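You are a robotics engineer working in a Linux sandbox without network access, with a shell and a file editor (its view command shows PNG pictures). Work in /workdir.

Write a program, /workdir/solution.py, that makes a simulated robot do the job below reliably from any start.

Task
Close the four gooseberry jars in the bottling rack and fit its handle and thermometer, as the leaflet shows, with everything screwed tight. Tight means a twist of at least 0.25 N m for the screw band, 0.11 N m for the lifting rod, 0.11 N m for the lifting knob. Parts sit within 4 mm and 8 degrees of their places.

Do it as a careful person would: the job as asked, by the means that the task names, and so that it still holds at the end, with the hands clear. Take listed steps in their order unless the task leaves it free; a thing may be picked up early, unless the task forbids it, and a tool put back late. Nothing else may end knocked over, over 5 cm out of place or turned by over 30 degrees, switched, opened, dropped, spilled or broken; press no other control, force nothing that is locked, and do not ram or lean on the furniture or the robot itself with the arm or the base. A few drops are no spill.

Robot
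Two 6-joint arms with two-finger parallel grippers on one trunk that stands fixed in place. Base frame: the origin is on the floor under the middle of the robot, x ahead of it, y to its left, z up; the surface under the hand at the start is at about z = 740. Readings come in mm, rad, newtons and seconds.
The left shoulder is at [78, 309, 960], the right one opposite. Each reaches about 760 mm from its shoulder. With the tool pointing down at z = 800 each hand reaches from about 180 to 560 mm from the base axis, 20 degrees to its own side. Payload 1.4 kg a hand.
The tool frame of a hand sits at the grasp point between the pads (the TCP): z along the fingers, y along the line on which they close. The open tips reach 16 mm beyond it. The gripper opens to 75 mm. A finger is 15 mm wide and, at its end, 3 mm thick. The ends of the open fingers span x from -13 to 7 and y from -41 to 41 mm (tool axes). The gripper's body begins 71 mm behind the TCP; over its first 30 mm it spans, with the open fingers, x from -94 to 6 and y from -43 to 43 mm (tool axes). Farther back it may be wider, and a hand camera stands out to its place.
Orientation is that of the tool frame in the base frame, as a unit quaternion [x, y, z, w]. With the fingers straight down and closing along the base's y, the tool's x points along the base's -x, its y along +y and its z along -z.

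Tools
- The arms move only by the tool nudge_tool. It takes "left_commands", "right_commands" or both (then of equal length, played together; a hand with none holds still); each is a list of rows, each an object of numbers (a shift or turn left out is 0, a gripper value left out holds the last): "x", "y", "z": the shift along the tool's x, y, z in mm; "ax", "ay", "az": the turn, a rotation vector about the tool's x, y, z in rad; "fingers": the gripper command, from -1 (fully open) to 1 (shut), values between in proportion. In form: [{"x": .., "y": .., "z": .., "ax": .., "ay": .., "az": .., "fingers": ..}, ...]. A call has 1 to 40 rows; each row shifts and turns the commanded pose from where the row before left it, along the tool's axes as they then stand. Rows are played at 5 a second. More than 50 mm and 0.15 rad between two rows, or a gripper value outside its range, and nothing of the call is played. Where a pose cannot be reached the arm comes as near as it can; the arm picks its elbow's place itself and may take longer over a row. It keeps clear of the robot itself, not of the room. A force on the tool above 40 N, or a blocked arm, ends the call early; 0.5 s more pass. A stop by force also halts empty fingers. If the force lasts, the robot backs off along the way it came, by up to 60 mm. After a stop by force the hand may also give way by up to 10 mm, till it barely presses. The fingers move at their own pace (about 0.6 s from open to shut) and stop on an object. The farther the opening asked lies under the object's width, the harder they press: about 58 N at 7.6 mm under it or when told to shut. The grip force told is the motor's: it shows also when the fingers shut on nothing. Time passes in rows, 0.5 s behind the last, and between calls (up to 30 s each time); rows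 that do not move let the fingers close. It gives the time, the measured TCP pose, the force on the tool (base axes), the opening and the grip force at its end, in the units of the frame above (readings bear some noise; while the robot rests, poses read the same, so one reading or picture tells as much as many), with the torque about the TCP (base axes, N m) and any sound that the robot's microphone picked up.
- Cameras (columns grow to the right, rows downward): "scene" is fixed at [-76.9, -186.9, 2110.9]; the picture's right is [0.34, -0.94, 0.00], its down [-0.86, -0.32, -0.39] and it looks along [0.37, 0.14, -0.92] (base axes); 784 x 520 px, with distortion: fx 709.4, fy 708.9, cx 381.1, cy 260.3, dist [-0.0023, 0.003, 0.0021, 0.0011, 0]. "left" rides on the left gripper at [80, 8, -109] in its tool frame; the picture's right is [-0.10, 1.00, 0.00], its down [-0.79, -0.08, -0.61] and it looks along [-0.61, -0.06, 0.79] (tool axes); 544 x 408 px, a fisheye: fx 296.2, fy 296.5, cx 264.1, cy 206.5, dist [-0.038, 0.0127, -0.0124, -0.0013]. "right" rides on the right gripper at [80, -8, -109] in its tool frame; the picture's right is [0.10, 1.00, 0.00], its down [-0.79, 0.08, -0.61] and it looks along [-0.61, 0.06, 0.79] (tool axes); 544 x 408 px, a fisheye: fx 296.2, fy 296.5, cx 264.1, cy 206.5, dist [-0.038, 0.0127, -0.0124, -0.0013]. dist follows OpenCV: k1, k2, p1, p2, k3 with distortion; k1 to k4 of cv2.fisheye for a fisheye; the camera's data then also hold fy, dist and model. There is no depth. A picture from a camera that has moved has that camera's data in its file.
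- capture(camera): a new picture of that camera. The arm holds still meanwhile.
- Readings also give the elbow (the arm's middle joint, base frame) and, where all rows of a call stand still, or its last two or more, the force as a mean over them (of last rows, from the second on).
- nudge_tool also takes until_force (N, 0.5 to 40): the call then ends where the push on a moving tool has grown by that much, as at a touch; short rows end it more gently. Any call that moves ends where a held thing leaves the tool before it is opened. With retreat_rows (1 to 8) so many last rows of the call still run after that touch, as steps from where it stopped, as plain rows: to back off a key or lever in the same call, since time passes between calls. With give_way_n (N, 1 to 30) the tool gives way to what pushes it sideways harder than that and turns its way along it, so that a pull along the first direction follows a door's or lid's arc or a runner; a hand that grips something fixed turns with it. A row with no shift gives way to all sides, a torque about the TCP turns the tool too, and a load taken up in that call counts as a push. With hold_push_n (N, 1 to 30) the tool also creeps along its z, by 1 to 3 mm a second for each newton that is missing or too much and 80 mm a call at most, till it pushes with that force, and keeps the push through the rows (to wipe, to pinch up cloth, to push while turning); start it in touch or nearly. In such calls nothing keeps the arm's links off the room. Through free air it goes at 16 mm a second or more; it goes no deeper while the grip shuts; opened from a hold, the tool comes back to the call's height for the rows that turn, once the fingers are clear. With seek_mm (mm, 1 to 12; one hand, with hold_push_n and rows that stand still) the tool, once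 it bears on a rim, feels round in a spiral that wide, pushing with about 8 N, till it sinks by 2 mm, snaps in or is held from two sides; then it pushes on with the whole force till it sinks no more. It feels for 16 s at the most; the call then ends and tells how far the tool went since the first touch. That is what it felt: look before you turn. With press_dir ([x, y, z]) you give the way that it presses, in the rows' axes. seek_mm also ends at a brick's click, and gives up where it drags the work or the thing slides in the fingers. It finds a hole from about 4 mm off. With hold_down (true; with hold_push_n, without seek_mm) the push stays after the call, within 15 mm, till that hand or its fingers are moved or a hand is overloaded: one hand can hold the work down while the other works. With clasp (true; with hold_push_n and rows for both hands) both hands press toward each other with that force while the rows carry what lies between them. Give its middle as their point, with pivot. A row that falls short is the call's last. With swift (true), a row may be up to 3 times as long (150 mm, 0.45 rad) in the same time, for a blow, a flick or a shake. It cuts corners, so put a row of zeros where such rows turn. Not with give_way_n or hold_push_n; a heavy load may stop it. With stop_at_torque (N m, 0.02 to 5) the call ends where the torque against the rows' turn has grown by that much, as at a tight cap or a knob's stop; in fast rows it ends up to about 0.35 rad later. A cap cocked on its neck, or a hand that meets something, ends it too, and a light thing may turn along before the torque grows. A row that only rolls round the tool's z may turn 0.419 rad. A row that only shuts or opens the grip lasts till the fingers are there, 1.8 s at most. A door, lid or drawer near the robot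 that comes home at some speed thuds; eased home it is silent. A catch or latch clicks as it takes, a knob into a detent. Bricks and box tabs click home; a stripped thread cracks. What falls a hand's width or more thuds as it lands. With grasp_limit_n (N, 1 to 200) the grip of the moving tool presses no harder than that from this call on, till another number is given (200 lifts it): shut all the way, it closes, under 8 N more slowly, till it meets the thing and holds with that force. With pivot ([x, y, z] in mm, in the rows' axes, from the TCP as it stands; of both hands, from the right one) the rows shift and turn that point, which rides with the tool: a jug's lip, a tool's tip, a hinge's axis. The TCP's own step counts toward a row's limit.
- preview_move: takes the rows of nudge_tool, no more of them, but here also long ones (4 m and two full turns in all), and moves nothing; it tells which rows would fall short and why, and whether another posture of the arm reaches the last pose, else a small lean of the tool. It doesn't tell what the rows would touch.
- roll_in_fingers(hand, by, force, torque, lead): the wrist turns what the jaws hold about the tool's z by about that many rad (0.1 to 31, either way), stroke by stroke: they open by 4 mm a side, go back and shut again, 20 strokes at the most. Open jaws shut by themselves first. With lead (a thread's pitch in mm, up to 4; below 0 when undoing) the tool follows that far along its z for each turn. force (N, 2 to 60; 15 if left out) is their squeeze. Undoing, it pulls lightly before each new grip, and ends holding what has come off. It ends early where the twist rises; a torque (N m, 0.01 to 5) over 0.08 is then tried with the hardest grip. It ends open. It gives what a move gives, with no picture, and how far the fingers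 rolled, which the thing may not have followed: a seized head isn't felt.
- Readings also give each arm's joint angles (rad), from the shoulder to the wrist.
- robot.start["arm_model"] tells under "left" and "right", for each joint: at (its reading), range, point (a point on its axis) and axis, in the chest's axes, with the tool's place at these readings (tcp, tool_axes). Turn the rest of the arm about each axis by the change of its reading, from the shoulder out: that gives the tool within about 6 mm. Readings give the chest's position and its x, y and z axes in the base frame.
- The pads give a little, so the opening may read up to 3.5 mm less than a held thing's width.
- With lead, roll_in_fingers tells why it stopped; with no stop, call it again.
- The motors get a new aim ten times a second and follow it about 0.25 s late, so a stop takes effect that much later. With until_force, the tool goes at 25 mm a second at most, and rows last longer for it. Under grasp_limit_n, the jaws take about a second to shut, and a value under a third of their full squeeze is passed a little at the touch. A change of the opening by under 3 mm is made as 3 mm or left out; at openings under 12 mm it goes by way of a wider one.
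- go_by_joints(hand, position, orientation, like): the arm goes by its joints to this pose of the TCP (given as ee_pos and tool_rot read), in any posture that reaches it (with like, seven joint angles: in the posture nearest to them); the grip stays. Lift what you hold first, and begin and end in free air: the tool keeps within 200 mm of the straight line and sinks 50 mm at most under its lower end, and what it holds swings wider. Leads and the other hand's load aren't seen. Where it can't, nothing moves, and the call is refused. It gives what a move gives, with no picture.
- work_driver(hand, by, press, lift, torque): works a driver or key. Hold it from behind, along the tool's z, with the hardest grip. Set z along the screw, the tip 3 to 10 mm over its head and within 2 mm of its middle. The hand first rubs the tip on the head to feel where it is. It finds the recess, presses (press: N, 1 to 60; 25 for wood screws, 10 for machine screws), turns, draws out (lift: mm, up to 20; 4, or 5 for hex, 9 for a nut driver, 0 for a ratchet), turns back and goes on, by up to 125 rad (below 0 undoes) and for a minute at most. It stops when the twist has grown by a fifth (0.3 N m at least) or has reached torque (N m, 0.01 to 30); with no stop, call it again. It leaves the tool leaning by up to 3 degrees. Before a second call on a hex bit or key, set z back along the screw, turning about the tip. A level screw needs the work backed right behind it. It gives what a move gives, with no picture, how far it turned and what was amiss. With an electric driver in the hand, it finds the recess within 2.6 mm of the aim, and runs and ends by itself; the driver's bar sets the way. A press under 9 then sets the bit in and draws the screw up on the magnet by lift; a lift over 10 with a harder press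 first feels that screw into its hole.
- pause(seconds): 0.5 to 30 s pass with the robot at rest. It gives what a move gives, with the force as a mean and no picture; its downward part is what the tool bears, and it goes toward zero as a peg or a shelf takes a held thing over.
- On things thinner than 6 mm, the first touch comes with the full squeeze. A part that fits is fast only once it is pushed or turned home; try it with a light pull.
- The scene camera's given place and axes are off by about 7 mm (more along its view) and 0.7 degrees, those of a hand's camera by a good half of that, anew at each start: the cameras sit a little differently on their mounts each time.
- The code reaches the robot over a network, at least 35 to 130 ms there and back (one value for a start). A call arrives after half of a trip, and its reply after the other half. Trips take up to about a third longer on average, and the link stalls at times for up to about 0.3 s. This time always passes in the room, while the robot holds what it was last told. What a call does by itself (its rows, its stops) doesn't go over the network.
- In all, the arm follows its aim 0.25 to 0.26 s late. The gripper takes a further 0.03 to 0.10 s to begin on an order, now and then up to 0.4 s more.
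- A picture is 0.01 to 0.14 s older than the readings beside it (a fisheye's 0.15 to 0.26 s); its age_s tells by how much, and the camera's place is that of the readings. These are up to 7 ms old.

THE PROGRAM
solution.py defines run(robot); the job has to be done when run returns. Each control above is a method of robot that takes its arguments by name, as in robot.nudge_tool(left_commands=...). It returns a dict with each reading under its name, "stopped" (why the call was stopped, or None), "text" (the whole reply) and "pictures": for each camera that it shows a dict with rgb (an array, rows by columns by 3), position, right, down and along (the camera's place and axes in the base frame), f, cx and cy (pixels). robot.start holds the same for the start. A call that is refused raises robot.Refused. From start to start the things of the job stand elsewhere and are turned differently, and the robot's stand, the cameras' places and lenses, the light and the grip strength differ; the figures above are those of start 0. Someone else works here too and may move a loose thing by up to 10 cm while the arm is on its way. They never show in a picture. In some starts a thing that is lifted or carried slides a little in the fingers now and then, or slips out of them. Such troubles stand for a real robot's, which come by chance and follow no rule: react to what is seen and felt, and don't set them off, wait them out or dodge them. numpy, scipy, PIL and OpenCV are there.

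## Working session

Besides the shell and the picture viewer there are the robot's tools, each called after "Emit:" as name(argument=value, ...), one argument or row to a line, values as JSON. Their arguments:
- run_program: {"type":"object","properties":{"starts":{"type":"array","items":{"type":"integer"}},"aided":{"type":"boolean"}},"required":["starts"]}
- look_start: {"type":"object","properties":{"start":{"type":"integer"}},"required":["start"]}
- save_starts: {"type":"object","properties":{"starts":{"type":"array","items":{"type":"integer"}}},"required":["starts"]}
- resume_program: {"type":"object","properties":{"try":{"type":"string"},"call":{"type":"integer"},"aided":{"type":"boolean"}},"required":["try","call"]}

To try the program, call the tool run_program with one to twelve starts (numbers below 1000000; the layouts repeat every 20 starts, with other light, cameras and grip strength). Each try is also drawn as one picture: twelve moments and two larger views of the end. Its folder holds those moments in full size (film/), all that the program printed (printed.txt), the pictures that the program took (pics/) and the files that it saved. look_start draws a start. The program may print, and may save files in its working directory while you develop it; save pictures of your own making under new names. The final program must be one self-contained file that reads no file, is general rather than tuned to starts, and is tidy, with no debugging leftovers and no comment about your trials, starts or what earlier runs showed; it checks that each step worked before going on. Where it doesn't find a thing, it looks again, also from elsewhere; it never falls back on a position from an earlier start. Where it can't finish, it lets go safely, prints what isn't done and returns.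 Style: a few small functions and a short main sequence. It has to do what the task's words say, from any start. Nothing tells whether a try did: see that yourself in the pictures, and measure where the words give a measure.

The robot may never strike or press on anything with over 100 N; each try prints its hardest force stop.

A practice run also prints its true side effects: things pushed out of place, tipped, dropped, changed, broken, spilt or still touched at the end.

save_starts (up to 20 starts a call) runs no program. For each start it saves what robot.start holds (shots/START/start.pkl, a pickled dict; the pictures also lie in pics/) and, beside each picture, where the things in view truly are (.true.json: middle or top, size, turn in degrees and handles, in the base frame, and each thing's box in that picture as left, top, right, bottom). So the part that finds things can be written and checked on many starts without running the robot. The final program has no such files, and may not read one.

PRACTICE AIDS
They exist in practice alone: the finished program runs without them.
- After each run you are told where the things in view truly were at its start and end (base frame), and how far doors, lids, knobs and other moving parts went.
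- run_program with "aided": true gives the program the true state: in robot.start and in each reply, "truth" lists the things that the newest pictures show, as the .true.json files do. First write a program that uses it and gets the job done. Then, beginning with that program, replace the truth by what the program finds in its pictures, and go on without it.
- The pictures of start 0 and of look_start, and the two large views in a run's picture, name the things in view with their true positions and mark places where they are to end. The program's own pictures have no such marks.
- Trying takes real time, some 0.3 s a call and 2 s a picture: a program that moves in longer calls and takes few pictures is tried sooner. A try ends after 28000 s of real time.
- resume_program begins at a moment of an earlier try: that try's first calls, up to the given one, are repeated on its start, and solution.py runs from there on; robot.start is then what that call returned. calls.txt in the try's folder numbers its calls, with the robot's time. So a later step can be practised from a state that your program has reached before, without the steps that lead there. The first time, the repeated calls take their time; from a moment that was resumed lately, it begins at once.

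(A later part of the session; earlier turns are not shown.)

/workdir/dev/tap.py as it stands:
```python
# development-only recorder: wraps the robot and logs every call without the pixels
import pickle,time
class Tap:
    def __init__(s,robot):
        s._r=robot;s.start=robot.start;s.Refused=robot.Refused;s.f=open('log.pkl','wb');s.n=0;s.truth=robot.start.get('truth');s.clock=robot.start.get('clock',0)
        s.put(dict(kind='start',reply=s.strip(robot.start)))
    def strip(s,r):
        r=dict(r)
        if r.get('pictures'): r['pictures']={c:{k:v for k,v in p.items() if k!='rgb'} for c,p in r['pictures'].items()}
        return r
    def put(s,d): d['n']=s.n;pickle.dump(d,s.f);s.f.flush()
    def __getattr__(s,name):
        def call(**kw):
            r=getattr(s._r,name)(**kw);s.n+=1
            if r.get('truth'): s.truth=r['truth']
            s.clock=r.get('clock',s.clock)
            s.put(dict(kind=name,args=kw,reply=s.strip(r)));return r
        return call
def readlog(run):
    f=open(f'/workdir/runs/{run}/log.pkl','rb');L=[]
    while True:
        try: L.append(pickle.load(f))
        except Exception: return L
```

```bash
cd /workdir; cat src/a_geo.py src/c_view.py src/d_rack.py | cut -c1-170
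```

```text
"""Closes four gooseberry jars in the bottling rack and fits its thermometer, lifting rod and knob.

Both arms are first calibrated on the rack with their hand cameras. Each part is then found by its outline, measured from
near by, fitted in the leaflet's order and checked; bands, rod and knob are screwed down till the twist stops the wrist.
Lengths are in mm, poses are 4 x 4 matrices in the base frame.
"""
import copy
import functools
import itertools

import cv2
import numpy as np
from scipy.ndimage import maximum_filter
from scipy.optimize import least_squares
from scipy.spatial.transform import Rotation

TABLE = 740.0
BOARD = TABLE + 10
PUCK_TOP = BOARD + 12
UP = np.array([0.0, 0.0, 1.0])


class Trouble(Exception):
    """A step did not work."""


class Blocked(Trouble):
    """The hand, or what it holds, did not get down to where it should."""


# ---------------------------------------------------------------- geometry

def unit(v):
    return v / (np.linalg.norm(v, axis=-1, keepdims=True) + 1e-12)


def turn(vector):
    """Rotation matrix of a rotation vector."""
    return cv2.Rodrigues(np.asarray(vector, float))[0]


def turn_of(matrix):
    """Rotation vector of a rotation matrix."""
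    return Rotation.from_matrix(matrix[:3, :3]).as_rotvec()


def frame(place=(0, 0, 0), axes=np.eye(3)):
    """One pose or many, from places and axes."""
    pose = np.zeros(np.broadcast_shapes(np.shape(place)[:-1], np.shape(axes)[:-2]) + (4, 4))
    pose[..., :3, :3], pose[..., :3, 3], pose[..., 3, 3] = axes, place, 1
    return pose


def spin(degrees):
    return turn([0, 0, np.radians(degrees)])


def carry(pose, points):
    return np.asarray(points, float) @ pose[:3, :3].T + pose[:3, 3]


def inverse(pose):
    return frame(-pose[:3, :3].T @ pose[:3, 3], pose[:3, :3].T)


def shifted(pose, by):
    return frame(pose[..., :3, 3] + by, pose[..., :3, :3])


def nudged(pose, step):
    """The pose shifted by step[:3] and turned about itself by step[3:], in base axes."""
    return frame(pose[:3, 3] + step[:3], turn(step[3:]) @ pose[:3, :3])


def gap(a, b):
    """The step that takes pose a to pose b."""
    return np.r_[b[:3, 3] - a[:3, 3], turn_of(b[:3, :3] @ a[:3, :3].T)]


def squared(axes):
    u, _, vt = np.linalg.svd(np.asarray(axes, float))
    return u @ vt


def heading(pose):
    return np.degrees(np.arctan2(pose[1, 0], pose[0, 0]))


def lean(pose):
    return np.degrees(np.arccos(np.clip(pose[2, 2], -1, 1)))


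def wrapped(degrees, period=360):
    return (degrees + period / 2) % period - period / 2


def pointing(yaw, pitch=0.0):
    """Tool axes: fingers down, tipped forward by pitch, the whole turned by yaw (degrees)."""
    return spin(yaw) @ turn([0, -np.radians(pitch), 0]) @ np.diag([-1.0, 1.0, -1.0])


def over(pose, height):
    """A tool pose drawn back upward, in the plane between its fingers, by one height or by many."""
    return shifted(pose, np.multiply.outer(height, unit(UP - pose[2, 1] * pose[:3, 1])))


def compass(count, offset=0.0):
    """Level unit vectors all round."""
    angles = np.radians(offset) + np.arange(count) * 2 * np.pi / count
    return np.c_[np.cos(angles), np.sin(angles), np.zeros(count)]


# ---------------------------------------------------------------- pictures

BRIGHT = np.array([1, 1, 1.0]) / 3
WARM = np.array([1, 0, -1.0]) / 2


def camera_pose(picture):
    return frame(picture["position"], squared(np.transpose([picture[k] for k in ("right", "down", "along")])))


class View:
    """A hand camera's picture with its lens, its pose and the pixels that the hand leaves free."""

    def __init__(self, picture, chain, angles):
        self.chain, self.angles, self.dist = chain, angles, picture["dist"]
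        self.focal = np.array([picture["f"], picture["fy"]])
        self.centre = np.array([picture["cx"], picture["cy"]])
        self.rgb = cv2.GaussianBlur(np.float32(picture["rgb"]), (0, 0), 0.6)
        rows, columns = np.indices(self.rgb.shape[:2])
        self.free = np.uint8(np.hypot(columns - self.centre[0], rows - self.centre[1]) < 0.98 * self.focal[0])
        self.place()

    def place(self):
        """Take the pose from the arm's errors as they are known now."""
        self.tool = self.chain.true_tool(self.angles)
        self.pose = self.tool @ self.chain.true_mount()

    @property
    def eye(self):
        return self.pose[:3, 3]

    def grain(self):
        return grain(self.rgb, 1) * self.free[..., None]

    def green(self):
        return cv2.GaussianBlur(np.float32(greenness(self, np.indices(self.free.shape)[::-1].transpose(1, 2, 0))), (0, 0), 1.5) * self.free

    def bend(self, angle):
        """The fisheye's factor on an angle."""
        return np.polyval([*self.dist[::-1], 1], angle * angle)

    def pixels(self, points):
        local = (np.asarray(points, float) - self.eye) @ self.pose[:3, :3]
        off = np.hypot(local[..., 0], local[..., 1]) + 1e-9
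        angle = np.minimum(np.arctan2(off, local[..., 2]), 1.3)
        return local[..., :2] * (angle * self.bend(angle) / off)[..., None] * self.focal + self.centre

    def rays(self, pixels):
        flat = (np.asarray(pixels, float) - self.centre) / self.focal
        angle = seen = np.linalg.norm(flat, axis=-1, keepdims=True)
        for _ in range(8):
            angle = np.minimum(seen / self.bend(angle), 1.3)
        return np.concatenate([unit(flat) * np.sin(angle), np.cos(angle)], -1) @ self.pose[:3, :3].T

    def ground(self, pixels, height):
        rays = self.rays(pixels)
        return self.eye + rays * (height - self.eye[2]) / rays[..., 2:]

    def shows(self, pixels):
        return sample(self.free, pixels, cv2.INTER_NEAREST) > 0

    def colours(self, pixels):
        return sample(self.rgb, pixels)


def sample(image, pixels, method=cv2.INTER_LINEAR):
    pixels = np.float32(pixels)
    flat = pixels.reshape(-1, 2)
    grid = np.resize(flat, (len(flat) // 1024 + 1, 1024, 2))
    values = cv2.remap(image, grid, None, method).reshape(-1, *image.shape[2:])
    return values[:len(flat)].reshape(pixels.shape[:-1] + image.shape[2:])


class Edges:
    """Points on a thing's visible edges, in its own frame.

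    Each has the edge's direction, a direction that leads across it, and the change of colour that way
    (zeros where any change will do)."""

    def __init__(self, points, along, across, change):
        self.points = np.reshape(points, (-1, 3)).astype(float)
        self.along, self.across, self.change = (np.broadcast_to(a, self.points.shape) for a in (along, across, change))

    def fields(self):
        return self.points, self.along, self.across, self.change

    def __getitem__(self, chosen):
        return Edges(*(a[chosen] for a in self.fields()))

    def __add__(self, other):
        return Edges(*(np.vstack(pair) for pair in zip(self.fields(), other.fields())))

    def moved(self, by):
        return Edges(self.points + by, *self.fields()[1:])

    def drawn(self, view, pose):
        """Pixels and unit normals in a view."""
        pixels, along, across = view.pixels(carry(pose, [self.points, self.points + 0.3 * self.along,
                                                         self.points + 0.3 * self.across]))
        normals = unit((along - pixels)[:, ::-1] * [1, -1])
        return pixels, normals * np.where(((across - pixels) * normals).sum(1) < 0, -1, 1)[:, None]


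def segment(start, end, across, change, count):
    shares = (np.arange(count)[:, None] + 0.5) / count
    return Edges(start + shares * (end - start), unit(end - start), across, change)


def step_sizes(steps, change):
    """How much of the expected change there is in some steps of colour."""
    return np.where(change.any(-1), np.einsum("...i,...i", steps, change), np.sqrt(np.einsum("...i,...i", steps, steps) / 3))


def steps_across(view, pixels, normals, change, reach):
    """For each edge point, the size of the colour step at half-pixel offsets along its normal."""
    offsets = np.arange(-reach - 1, reach + 1.01, 0.5)
    line = pixels[:, None] + offsets[:, None] * normals[:, None]
    sideways = (normals[:, ::-1] * [1, -1])[:, None]
    profile = sum(view.colours(line + k * sideways) for k in (-1, 0, 1)) / 3
    sizes = step_sizes(profile[:, 2:] - profile[:, :-2], change[:, None])
    return offsets[1:-1], sizes * view.shows(line[:, 1:-1])


def find_edges(view, pose, edges, reach):
    """The edges that the view can show, where it has them, their normals and their strength."""
    pixels, normals = edges.drawn(view, pose)
    shown = view.shows(pixels)
    edges, pixels, normals = edges[shown], pixels[shown], normals[shown]
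    offsets, sizes = steps_across(view, pixels, normals, edges.change, reach)
    left, middle, right = sizes[:, :-2], sizes[:, 1:-1], sizes[:, 2:]
    peaks = middle * ((middle >= left) & (middle >= right))
    best = np.argmax(np.sqrt(np.maximum(peaks, 0)) * np.exp(-0.5 * (offsets[1:-1] / reach) ** 2), 1)
    a, b, c, strength = (v[np.arange(len(best)), best] for v in (left, middle, right, peaks))
    offset = offsets[best + 1] + 0.5 * np.clip(0.5 * (a - c) / np.minimum(a - 2 * b + c, -1e-6), -1, 1)
    return edges, pixels + offset[:, None] * normals, normals, np.clip((strength - 1.5) / 4, 0, 1)


class Fit:
    """A pose fitted to edges, with the share of them that it meets and its information matrix."""

    def __init__(self, pose, share, count, information):
        self.pose, self.share, self.count, self.information = pose, share, count, information


def fit_pose(views, pose, outline, spread, reaches=(6, 4, 3, 2, 2), pivot=(0, 0, 0)):
    """Move a pose till the outline lies on the views' edges; spread is its prior about the pivot (mm and degrees, base axes)."""
    prior = pose = pose @ frame(pivot)
    stiffness = 1 / (np.r_[spread[:3], np.radians(spread[3:])] + 1e-6) ** 2
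    probes = np.diag([0.1, 0.1, 0.1, 0.002, 0.002, 0.002])
    back = inverse(frame(pivot))
    for reach in reaches:
        found = [(v, *find_edges(v, pose @ back, outline(carry(inverse(pose @ back), v.eye)), reach)) for v in views]
        trust = np.concatenate([f[4] for f in found])

        def misses(at):
            return np.concatenate([((v.pixels(carry(at @ back, e.points)) - px) * n).sum(1) for v, e, px, n, _ in found])

        miss = misses(pose)
        slope = np.array([(misses(nudged(pose, p)) - miss) / p.sum() for p in probes])
        for _ in range(3):
            weights = trust / (1 + (miss / (0.25 * reach + 0.1)) ** 2) ** 2
            information = (slope * weights) @ slope.T
            step = np.linalg.solve(information + np.diag(stiffness), stiffness * gap(pose, prior) - slope @ (weights * miss))
            pose = nudged(pose, step)
            miss = misses(pose)
    met = trust * (np.abs(miss) < 0.8)
    return Fit(pose @ back, met.sum() / max(len(met), 1), met.sum(), information)


# ---------------------------------------------------------------- the rack

POCKETS = 47.25 * np.array([[1, -1, 0], [1, 1, 0], [-1, -1, 0], [-1, 1, 0]])
SLEEVE = np.array([75.4, 0, 0])
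PLATE, RIM = 6.3, 27.9


def circle(centre, radius, change, count=32):
    out = compass(count)
    return Edges(centre + radius * out, np.cross(UP, out), out, change)


def hexagon(centre, apothem, change, count=6):
    out = np.repeat(compass(6, 30), count, 0)
    along = np.cross(UP, out)
    spots = np.tile(np.linspace(-0.42, 0.42, count), 6)[:, None] * apothem
    return Edges(centre + apothem * out + spots * along, along, out, change)


def facing(edges, eye):
    return (unit(eye - edges.points) * edges.across).sum(1)


def rack_outline(eye, filled=()):
    """The pockets' rims and the plate's far sides, less what the pockets, the sleeve and jars in them hide.

    With jars in, the feet of the near sides make up for what is hidden."""
    out = np.repeat(compass(4), 20, 0)
    along = np.cross(UP, out)
    plate = Edges(out * [89.75, 87.75, 0] + np.tile(np.linspace(-62, 62, 20), 4)[:, None] * along + PLATE * UP, along, out, WARM)
    edges = plate[facing(plate, eye) < 0]
    if filled:
        edges += plate[facing(plate, eye) > 0].moved(-PLATE * UP)
    for index, pocket in enumerate(POCKETS):
        outer, inner = hexagon(pocket + RIM * UP, 30.15, -BRIGHT), hexagon(pocket + RIM * UP, 26.95, BRIGHT)
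        edges += outer[facing(outer, eye) > 0.15]
        foot = hexagon(pocket + PLATE * UP, 30.15, BRIGHT)
        edges += foot[facing(foot, eye) > 0.15] if index in filled else inner[facing(inner, eye) < -0.15]
    sight = unit(eye - edges.points)
    heights = np.arange(9, 100, 3.0)
    passing = edges.points[:, None] + sight[:, None] * ((heights - edges.points[:, 2:]) / sight[:, 2:])[..., None]
    blocked = (np.linalg.norm((passing - SLEEVE)[..., :2], axis=2) < 12) & (heights < 52)
    for index, pocket in enumerate(POCKETS):
        inside = ((passing - pocket) @ compass(6, 30).T).max(2)
        blocked |= (inside < (30 if filled else 32)) & (heights < RIM) | (inside < 28) & (index in filled)
    return edges[~(blocked & (heights > edges.points[:, 2:] + 1.5)).any(1)]


def blueness(rgb):
    return (rgb[..., 2] - rgb[..., 0]) / (rgb[..., 2] + rgb[..., 0] + 20)


def table_grid(step, height, near=(450, 0), half=(300, 650)):
    x, y = np.meshgrid(*(np.arange(c - h, c + h + 1e-6, step) for c, h in zip(near[:2], half)), indexing="ij")
    return np.stack([x, y, np.full(x.shape, float(height))], -1)


def disc_mean(image, radius):
    kernel = np.float32(np.hypot(*np.ogrid[-int(radius):int(radius) + 1, -int(radius):int(radius) + 1]) <= radius)
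    return cv2.filter2D(np.float32(image), -1, kernel / kernel.sum())


def rack_guess(view):
    """The place on the table that is bluest against its surroundings, and how plainly."""
    grid = table_grid(4, TABLE + 14, (460, 0), (220, 400))
    pixels = view.pixels(grid)
    blue = blueness(view.colours(pixels))
    blue = np.minimum(np.where(view.shows(pixels), blue, np.median(blue[view.shows(pixels)])), 0.2)
    inner = disc_mean(blue, 22)
    score = inner - (disc_mean(blue, 34) * 34 ** 2 - disc_mean(blue, 27) * 27 ** 2) / (34 ** 2 - 27 ** 2)
    score += disc_mean(blue > 0.1, 22) / 4
    return score.max(), frame([*grid.reshape(-1, 3)[score.argmax(), :2], TABLE])


def edge_score(view, pose, edges, shifts, reach):
    """How well the edges are met when their picture is shifted by each of some pixel offsets."""
    pixels, normals = edges.drawn(view, pose)
    moved = pixels + shifts[:, None]
    steps = step_sizes(view.colours(moved + reach * normals) - view.colours(moved - reach * normals), edges.change)
    return (np.tanh(steps / 15) * view.shows(moved)).mean(1)


def spot_rack(view, guess, doubt, yaws=(0,), scales=(1,), outline=rack_outline):
    """The rack's pose as one view has it; the guess may be off by doubt pixels."""
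    loose = [30, 30, 30, 6, 6, 6]
    shifts = table_grid(2, 0, (0, 0), (doubt, doubt))[..., :2].reshape(-1, 2)
    trials = []
    for yaw in yaws:
        for scale in scales:
            pose = frame(view.eye + scale * (guess[:3, 3] - view.eye), spin(yaw) @ guess[:3, :3])
            scores = edge_score(view, pose, outline(carry(inverse(pose), view.eye)), shifts, 1.5)
            ray = view.rays(view.pixels(pose[:3, 3]) + shifts[scores.argmax()])
            swing = turn(np.cross(unit(pose[:3, 3] - view.eye), ray))
            trials.append((scores.max(), frame(view.eye + swing @ (pose[:3, 3] - view.eye), swing @ pose[:3, :3])))
    trials.sort(key=lambda trial: -trial[0])
    fits = [fit_pose([view], pose, outline, loose, (6, 5, 4, 3, 2, 2)) for _, pose in trials[:3]]
    return max(fits, key=lambda fit: fit.count)


# ---------------------------------------------------------------- calibration

class Sighting:
    """The rack's pose in a hand camera's frame, with the joint angles at the time."""

    def __init__(self, view, fit):
        self.angles, self.local = view.angles, inverse(view.pose) @ fit.pose
        noise = np.linalg.inv(fit.information * 4 + 1e-6 * np.eye(6)) + np.diag(np.r_[[0.3] * 3, np.radians([0.07] * 3)] ** 2)
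        self.whiten = np.linalg.cholesky(np.linalg.inv(noise)).T


def calibrate(sightings, rack):
    """Set the chains' errors so that all sightings (a list for each chain) show one level rack; returns its pose."""
    def unpack(x):
        return frame([x[0], x[1], TABLE], spin(x[2])), ERROR_MEAN + ERROR_SPREAD * x[3:].reshape(len(sightings), -1)

    def misses(x):
        rack, errors = unpack(x)
        result = [x[3:]]
        for (chain, seen), error in zip(sightings.items(), errors):
            racks = chain.true_tool(np.array([s.angles for s in seen]), error) @ chain.true_mount(error) @ [s.local for s in seen]
            steps = np.c_[racks[:, :3, 3] - rack[:3, 3], Rotation.from_matrix(racks[:, :3, :3] @ rack[:3, :3].T).as_rotvec()]
            steps = apply(np.array([s.whiten for s in seen]), steps)
            result.append((steps / (1 + (steps ** 2).sum(1, keepdims=True) / 15) ** 0.3).ravel())
        return np.concatenate(result)

    guess = np.r_[rack[:2, 3], heading(rack), np.ravel([(chain.errors - ERROR_MEAN) / ERROR_SPREAD for chain in sightings])]
    rack, errors = unpack(least_squares(misses, guess, ftol=1e-4, max_nfev=20).x)
    for chain, error in zip(sightings, errors):
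        chain.errors = error
    return rack


def aimed(arm, target, axes, distance, above=-16.0):
    """The tool pose with these axes whose camera sees a point at that distance, so many degrees off its middle."""
    mount = arm.chain.true_mount()
    sight = mount[:3, :3] @ [0, np.sin(np.radians(above)), np.cos(np.radians(above))]
    return frame(target - apply(axes, mount[:3, 3] + distance * sight), axes)


def bearing(arm, place):
    return np.degrees(np.arctan2(*(place[:2] - arm.chain.points[0, :2])[::-1]))


def rack_stations(arm, rack, floor):
    """Reachable poses over the floor height that see the rack from many sides, the most unlike ones first."""
    poses = []
    for tip, roll, sway, distance in itertools.product(range(-30, 41, 10), range(-100, 101, 20), (-20, 0, 20), range(220, 421, 40)):
        axes = spin(bearing(arm, rack[:3, 3])) @ turn(np.radians([sway, -tip, 0])) @ pointing(roll)
        poses.append(aimed(arm, rack[:3, 3] + 15 * UP, axes, distance, -20))
    poses = np.array(poses)
    angles, room = arm.chain.readings_for(poses)
    sight = rack[:3, 3] - (poses @ arm.chain.mount)[:, :3, 3]
    good = (room > 0.15) & (hand_points(poses, hand_shape(OPEN))[..., 2].min(1) > floor) & (unit(sight)[:, 2] < -0.7) & (poses[:, 0, 3] < 560)
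    poses, angles, cost = poses[good], angles[good], np.linalg.norm(sight[good], axis=1) / 150
    chosen = [np.argmin(cost + np.abs(angles[:, 5]) + np.abs(angles[:, 4] - np.pi / 2))]
    while len(chosen) < min(12, len(poses)):
        apart = np.linalg.norm((angles[:, None] - angles[chosen]) * [2, 1.5, 1.5, 1.5, 1.5, 0.7], axis=2).min(1)
        chosen.append(np.argmax(apart - 0.5 * cost))
    return poses[chosen]


def sight_rack(view, guess, *search):
    """A list with the view's sighting of the rack, if it has a good one."""
    fit = spot_rack(view, guess, *search)
    return [Sighting(view, fit)] if fit.share > 0.6 and fit.count > 60 else []


def first_sighting(views):
    """Find the rack in the views that show most of it."""
    for (_, guess), view in sorted(((rack_guess(view), view) for view in views), key=lambda pair: -pair[0][0]):
        for seen in sight_rack(view, guess, 30, range(-40, 41, 5), (0.96, 1.04)):
            return seen, view.pose @ seen.local
    raise Trouble("the rack is not to be seen")


def learn_arm(arm, views, sightings):
    """Work out the arm's errors from its views and from looks at the rack in many postures; returns the rack's pose."""
    seat_camera(arm.chain, views)
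    for view in views:
        view.place()
    first, rack = first_sighting(views)
    seen = sightings[arm.chain] = [first]
    rack = calibrate(sightings, rack)
    for pose in rack_stations(arm, rack, TABLE + 185):
        if len(seen) < 9 and arm.chain.readings_for(pose)[1] > 0.03 and arm.swing(pose, rest=2):
            views.append(arm.look())
            seen += sight_rack(views[-1], rack, 16 if len(seen) > 2 else 36, (0,) if len(seen) > 2 else (-4, 0, 4))
            rack = calibrate(sightings, rack)
    if len(seen) < 5:
        raise Trouble(f"the {arm.side} camera does not find the rack")
    for view in views:
        view.place()
        if not any(view.angles is s.angles for s in seen) and view.shows(view.pixels(carry(rack, POCKETS))).all():
            seen += sight_rack(view, rack, 8)
    return calibrate(sightings, rack)
```

```bash
cd /workdir; cat dev/hooks.py; cat /tmp/knobtest.py; cat dev/sub.py; cat build.py
```

```text
# ---- development tracing
import os,re,traceback,io
cv2.setNumThreads(1)
np.set_printoptions(precision=1,suppress=True,linewidth=200)
TAP=None;SCENE=None;LASTFIT=[]
START=int(re.search(r'start(\d+)',os.getcwd()).group(1)) if 'start' in os.getcwd() else -1
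TRACE=open('trace.txt','w') if START>=0 else None
def log(*a): _print(f'{TAP.n:4d} {TAP.clock:5.0f}',*a,flush=True,file=TRACE)
import builtins;_print=builtins.print
def print(*a): log('>>>',*a)
def dg(a,b): g=gap(a,b);return f'{g[:3]}{np.degrees(g[3:])}'
def hook(f):
    name=f.__name__.rstrip('_');orig=globals()[name];globals()[name]=lambda *a,**k:f(orig,*a,**k)
_look=Arm.look
def _look2(self):
    v=_look(self);v.n=TAP.n
    TAP.put(dict(kind='view',side=self.side,pose=v.pose,tool=v.tool,angles=v.angles,width=float(self.width),errors=self.chain.errors,mount=self.chain.true_mount(),tag=traceback.extract_stack()[-2].name))
    return v
Arm.look=_look2
_send=Arm.send
def _send2(self,rows,**o):
    r=_send(self,rows,**o);t=self.reply['text']
    extra=[l for l in t.split('\n') if 'sound' in l]
    if extra or not r and 'torque grew' not in t: log('   !',self.side,self.reply['stopped'],extra,[l[:150] for l in t.split('\n') if 'reach' in l],self.pose[:3,3])
    return r
Arm.send=_send2
def note(what,**k): TAP.put(dict(kind='note',what=what,**k))
def truth(kind,place):
    l=[t for t in TAP.truth or [] if kind.name in t['name'] and np.hypot(*(np.array(t['centre'][:2])-place[:2]))<30]
    return ' '.join(f"truth{t['centre']}{t['foot_top_z'][0]} y{t['yaw']} t{t['tilt']}" for t in l)
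@hook
def fit_pose_(o,*a,**k):
    f=o(*a,**k);LASTFIT.append(f);del LASTFIT[:-10];return f
@hook
def get_bearings_(o,s):
    o(s);log('rack',s.rack[:2,3],round(heading(s.rack),1),'cpu',round(time.process_time()),' '.join(f'{t.kind.name[:3]}({t.place[0]:.0f},{t.place[1]:.0f},{lean(t.pose):.0f})' for t in s.loose))
LASTMATCH=[]
@hook
def best_match_(o,V,*a):
    r=o(V,*a);LASTMATCH[:]=[[v.n for v in V],round(float(r[0]),2),r[1][:3,3],round(lean(r[1]))];return r
@hook
def take_stock_(o,s,V):
    n=len(s.loose);o(s,V)
    if n: log('STOCK',' '.join(f'{t.kind.name[:3]}({t.place[0]:.0f},{t.place[1]:.0f},{lean(t.pose):.0f})' for t in s.loose[n:]))
@hook
def put_down_(o,s,arm,end):
    t=arm.load;o(s,arm,end);log('  PUT DOWN',t.kind.name,t.place,f'lean {lean(t.pose):.0f}')
@hook
def inspect_(o,s,arm,t):
    p=t.place;n=TAP.n
    try: V=o(s,arm,t)
    except Trouble: note('inspect',part=t.kind.name,pose=t.pose,ok=False,views=LASTMATCH[0]);log('inspect FAIL',t.kind.name,p,LASTMATCH[1:],truth(t.kind,p));raise
    note('inspect',part=t.kind.name,pose=t.pose,ok=True,views=[v.n for v in V])
    log('inspect',t.kind.name,arm.side[0],t.pose[:3,3],f'lean {lean(t.pose):.1f} yaw {wrapped(heading(t.pose),60):.0f} moved',t.place-p,f'score {LASTMATCH[1]} elbow {V[0].angles[2]:.2f} {V[1].angles[2]:.2f}',truth(t.kind,t.place));return V
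@hook
def refine_(o,V,t,*a,**k):
    p=t.pose@frame(t.kind.middle*UP);r=o(V,t,*a,**k);note('refine',part=t.kind.name,pose=t.pose,views=[v.n for v in V],by=traceback.extract_stack()[-3].name,score=r)
    log('  refine',dg(p,t.pose@frame(t.kind.middle*UP)),f'score {r:.2f} share {LASTFIT[-1].share:.2f}',truth(t.kind,t.place));return r
@hook
def reach_for_(o,s,arm,t,hold,grasp,V):
    o(s,arm,t,hold,grasp,V);log('  at',arm.side[0],f'pitch {180-lean(grasp):.0f}',dg(t.pose@grasp,arm.pose),'F',arm.force)
@hook
def let_go_(o,arm,hold):
    if not arm.load: log('  let go w',arm.width)
    o(arm,hold)
@hook
def take_(o,s,leg,t,V):
    log('  leg',leg.arm.side[0],'hold',HOLDS[t.kind].index(leg.hold),f'cost {leg.cost:.1f} to',leg.end[:3,3]);o(s,leg,t,V)
@hook
def check_load_(o,arm,*a):
    P=frame(arm.hold.height*UP);h=arm.held
    try: v=o(arm,*a)
    except Trouble: log('  load lost w',arm.width);raise
    note('load',part=arm.load.kind.name,pose=arm.load.pose,views=[v.n],held=arm.held)
    log('  load w',arm.width,'pad',carry(arm.held,arm.hold.height*UP),dg(h@P,arm.held@P),f'share {LASTFIT[-1].share:.2f}',truth(arm.load.kind,arm.load.place));return v
@hook
def aim_at_(o,s,v,seat):
    o(s,v,seat);note('aim',part=seat.kind.name,pose=shifted(seat.base.pose,seat.shift),views=[v.n]);log('  aim',seat.pose[:3,3],seat.shift,f'share {LASTFIT[-1].share:.2f}')
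PLAIN=[]
@hook
def plainness_(o,V,k,p):
    r=o(V,k,p);PLAIN[:]=[r,p,V];return r
@hook
def check_seated_(o,arm,t,*a):
    try: o(arm,t,*a)
    finally: note('seated',part=t.kind.name,pose=PLAIN[1],views=[v.n for v in PLAIN[2]],score=PLAIN[0]);log(f'  seated {PLAIN[0]:.2f}',(PLAIN[1]-t.pose)[:3,3],truth(t.kind,t.place))
_grip=Arm.grip
def _grip2(self,*a,**k):
    _grip(self,*a,**k)
    if traceback.extract_stack()[-2].name=='centre_ring': log('  neck w',self.width)
Arm.grip=_grip2
@hook
def press_(o,arm,goal,h):
    m=gap(goal,arm.pose)[:3];r=o(arm,goal,h);log(f'   press {h:.0f} from',m,'to',gap(goal,arm.pose)[:3],'F',arm.force,'w',arm.width);return r
STROKES=[]
@hook
def stroke_(o,arm,poses,hold,tw):
    f=arm.follow;info=[]
    def follow(p,**k):
        z=arm.pose[2,3];r=f(p,**k)
        if 'stop_at_torque' in k: info.append(f'{arm.pose[2,3]-z:.1f}/{float(arm.reply[arm.side+'_ft_torque'][2]):.2f}')
        return r
    arm.follow=follow
    try: r=o(arm,poses,hold,tw)
    finally: del arm.follow
    STROKES.append(f"{r[0]:.0f}{'S' if r[1] else ''}:{info[0]}");return r
@hook
def tighten_(o,*a):
    del STROKES[:]
    try: return o(*a)
    finally: log('  strokes',' '.join(STROKES))
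@hook
def widest_stroke_(o,*a):
    r=o(*a);log('  stroke',r[0].side[0],f'pitch {180-lean(r[1][0]):.0f} n {len(r[1])}');return r
@hook
def rack_moved_(o,s,v):
    r=o(s,v);f=LASTFIT[-1];log('  rack',dg(s.rack,f.pose),f'share {f.share:.2f} count {f.count:.0f}');return r
@hook
def find_rack_(o,s,arm):
    p=s.rack;o(s,arm);log('  RACK found',dg(p,s.rack),[round(f.share,2) for f in LASTFIT[-4:]])
class Pick(pickle.Pickler):
    def persistent_id(s,x):
        if x is TAP: return 'tap'
        if isinstance(x,Kind): return 'kind:'+x.name
def state(s): return dict(rack=s.rack,spots=s.spots,flats=s.flats,loose=[(t.kind.name,t.pose) for t in s.loose],fixed=[(t.kind.name,t.pose) for t in s.fixed],arms={a.side:dict(errors=a.chain.errors,seat=a.chain.seat,sag=a.sag,way=a.way,slack=a.slack,aim=a.aim) for a in s.arms})
@hook
def install_(o,s,seats):
    seat=seats[0];note('state',part=seat.kind.name,**state(s));log('==',seat.kind.name,'cpu',round(time.process_time()))
    if seat.kind.name in SKIP.get(START,SKIP.get(None,())): return seats.pop(0)
    try: o(s,seats)
    except Trouble as e:
        log('FAILED',e);seats.pop(0)
        if not GO_ON: raise
SKIP={};GO_ON=False
@hook
def run_(o,robot):
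    global TAP
    TAP=Tap(robot);o(TAP);log('end cpu',round(time.process_time()))
def restore(robot,run,n):
    """scene as it was at the state note of an earlier try"""
    global TAP
    L=readlog(run);d=[d for d in L if d['kind']=='note' and d['what']=='state' and d['n']==n][0]
    class R:
        start=L[0]['reply'];Refused=robot.Refused
        def __getattr__(s,k): return getattr(robot,k)
    TAP=Tap(R());s=Scene(TAP);K={k.name:k for k in globals().values() if isinstance(k,Kind)}
    s.rack=d['rack'];s.spots=d['spots'];s.flats=d.get('flats',d['spots']);s.loose=[Thing(K[k],p) for k,p in d['loose']];s.fixed=[(Leaflet if k=='leaflet' else Thing)(K[k],p) for k,p in d['fixed']]
    r=TAP.pause(seconds=.5)
    for a in s.arms:
        e=d['arms'][a.side];a.note(r);a.chain.errors=e['errors'];a.chain.seat=e['seat'];a.sag,a.way,a.slack,a.aim=e['sag'],e['way'],e['slack'],e['aim']
    return s
# repeated knob insertion, then the real thing
SKIP={None:('jar','ring','lid','band','thermometer')}
@hook
def wiggle_(o,arm,goal,h):
    m=gap(goal,arm.pose)[:3];r=o(arm,goal,h);log(f'   WIGGLE {h:.0f} from',m,'to',gap(goal,arm.pose)[:3],'F',arm.force,'w',arm.width);return r
@hook
def touch_(o,arm,goal,start):
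    r=o(arm,goal,start);log('  TOUCH',round(r,1));return r
REP=[0]
@hook
def feel_home_(o,arm,goal,depth):
    o(arm,goal,depth);log('  FELT',arm.load.kind.name,round(arm.pose[2,3]-goal[2,3],1),f'pitch {180-lean(goal):.0f}')
    if arm.load.kind is KNOB and REP[0]<2:
        REP[0]+=1;arm.look()
        arm.glide(shifted(arm.pose,25*UP),step=8,rest=1)
        raise Trouble('again')
_fh=free_hands
_pi=put_in
def put_in(scene,arm,seat):
    while True:
        try: return _pi(scene,arm,seat)
        except Trouble as t:
            if str(t)!='again': raise
def sub(p,*pairs):
    s=open('/workdir/'+p).read()
    for a,b in zip(pairs[::2],pairs[1::2]):
        assert a in s,(p,a)
        s=s.replace(a,b)
    open('/workdir/'+p,'w').write(s)
def cut(p,a,b,new):
    s=open('/workdir/'+p).read();i=s.index(a);j=s.index(b,i) if b else len(s)
    open('/workdir/'+p,'w').write(s[:i]+new+s[j:])
"""build.py [dev]: concatenate src/*.py into solution.py (dev: with the tracing hooks)."""
import glob,sys
text=''.join(open(f).read() for f in sorted(glob.glob('/workdir/src/[a-y]_*.py')))
if len(sys.argv)>1:
    text+='\n\n'+open('/workdir/dev/tap.py').read()+'\n'+open('/workdir/dev/hooks.py').read()
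    for f in sys.argv[2:]: text+='\n'+open(f).read()
open('/workdir/solution.py','w').write(text);print(len(text.split('\n')),'lines')
```

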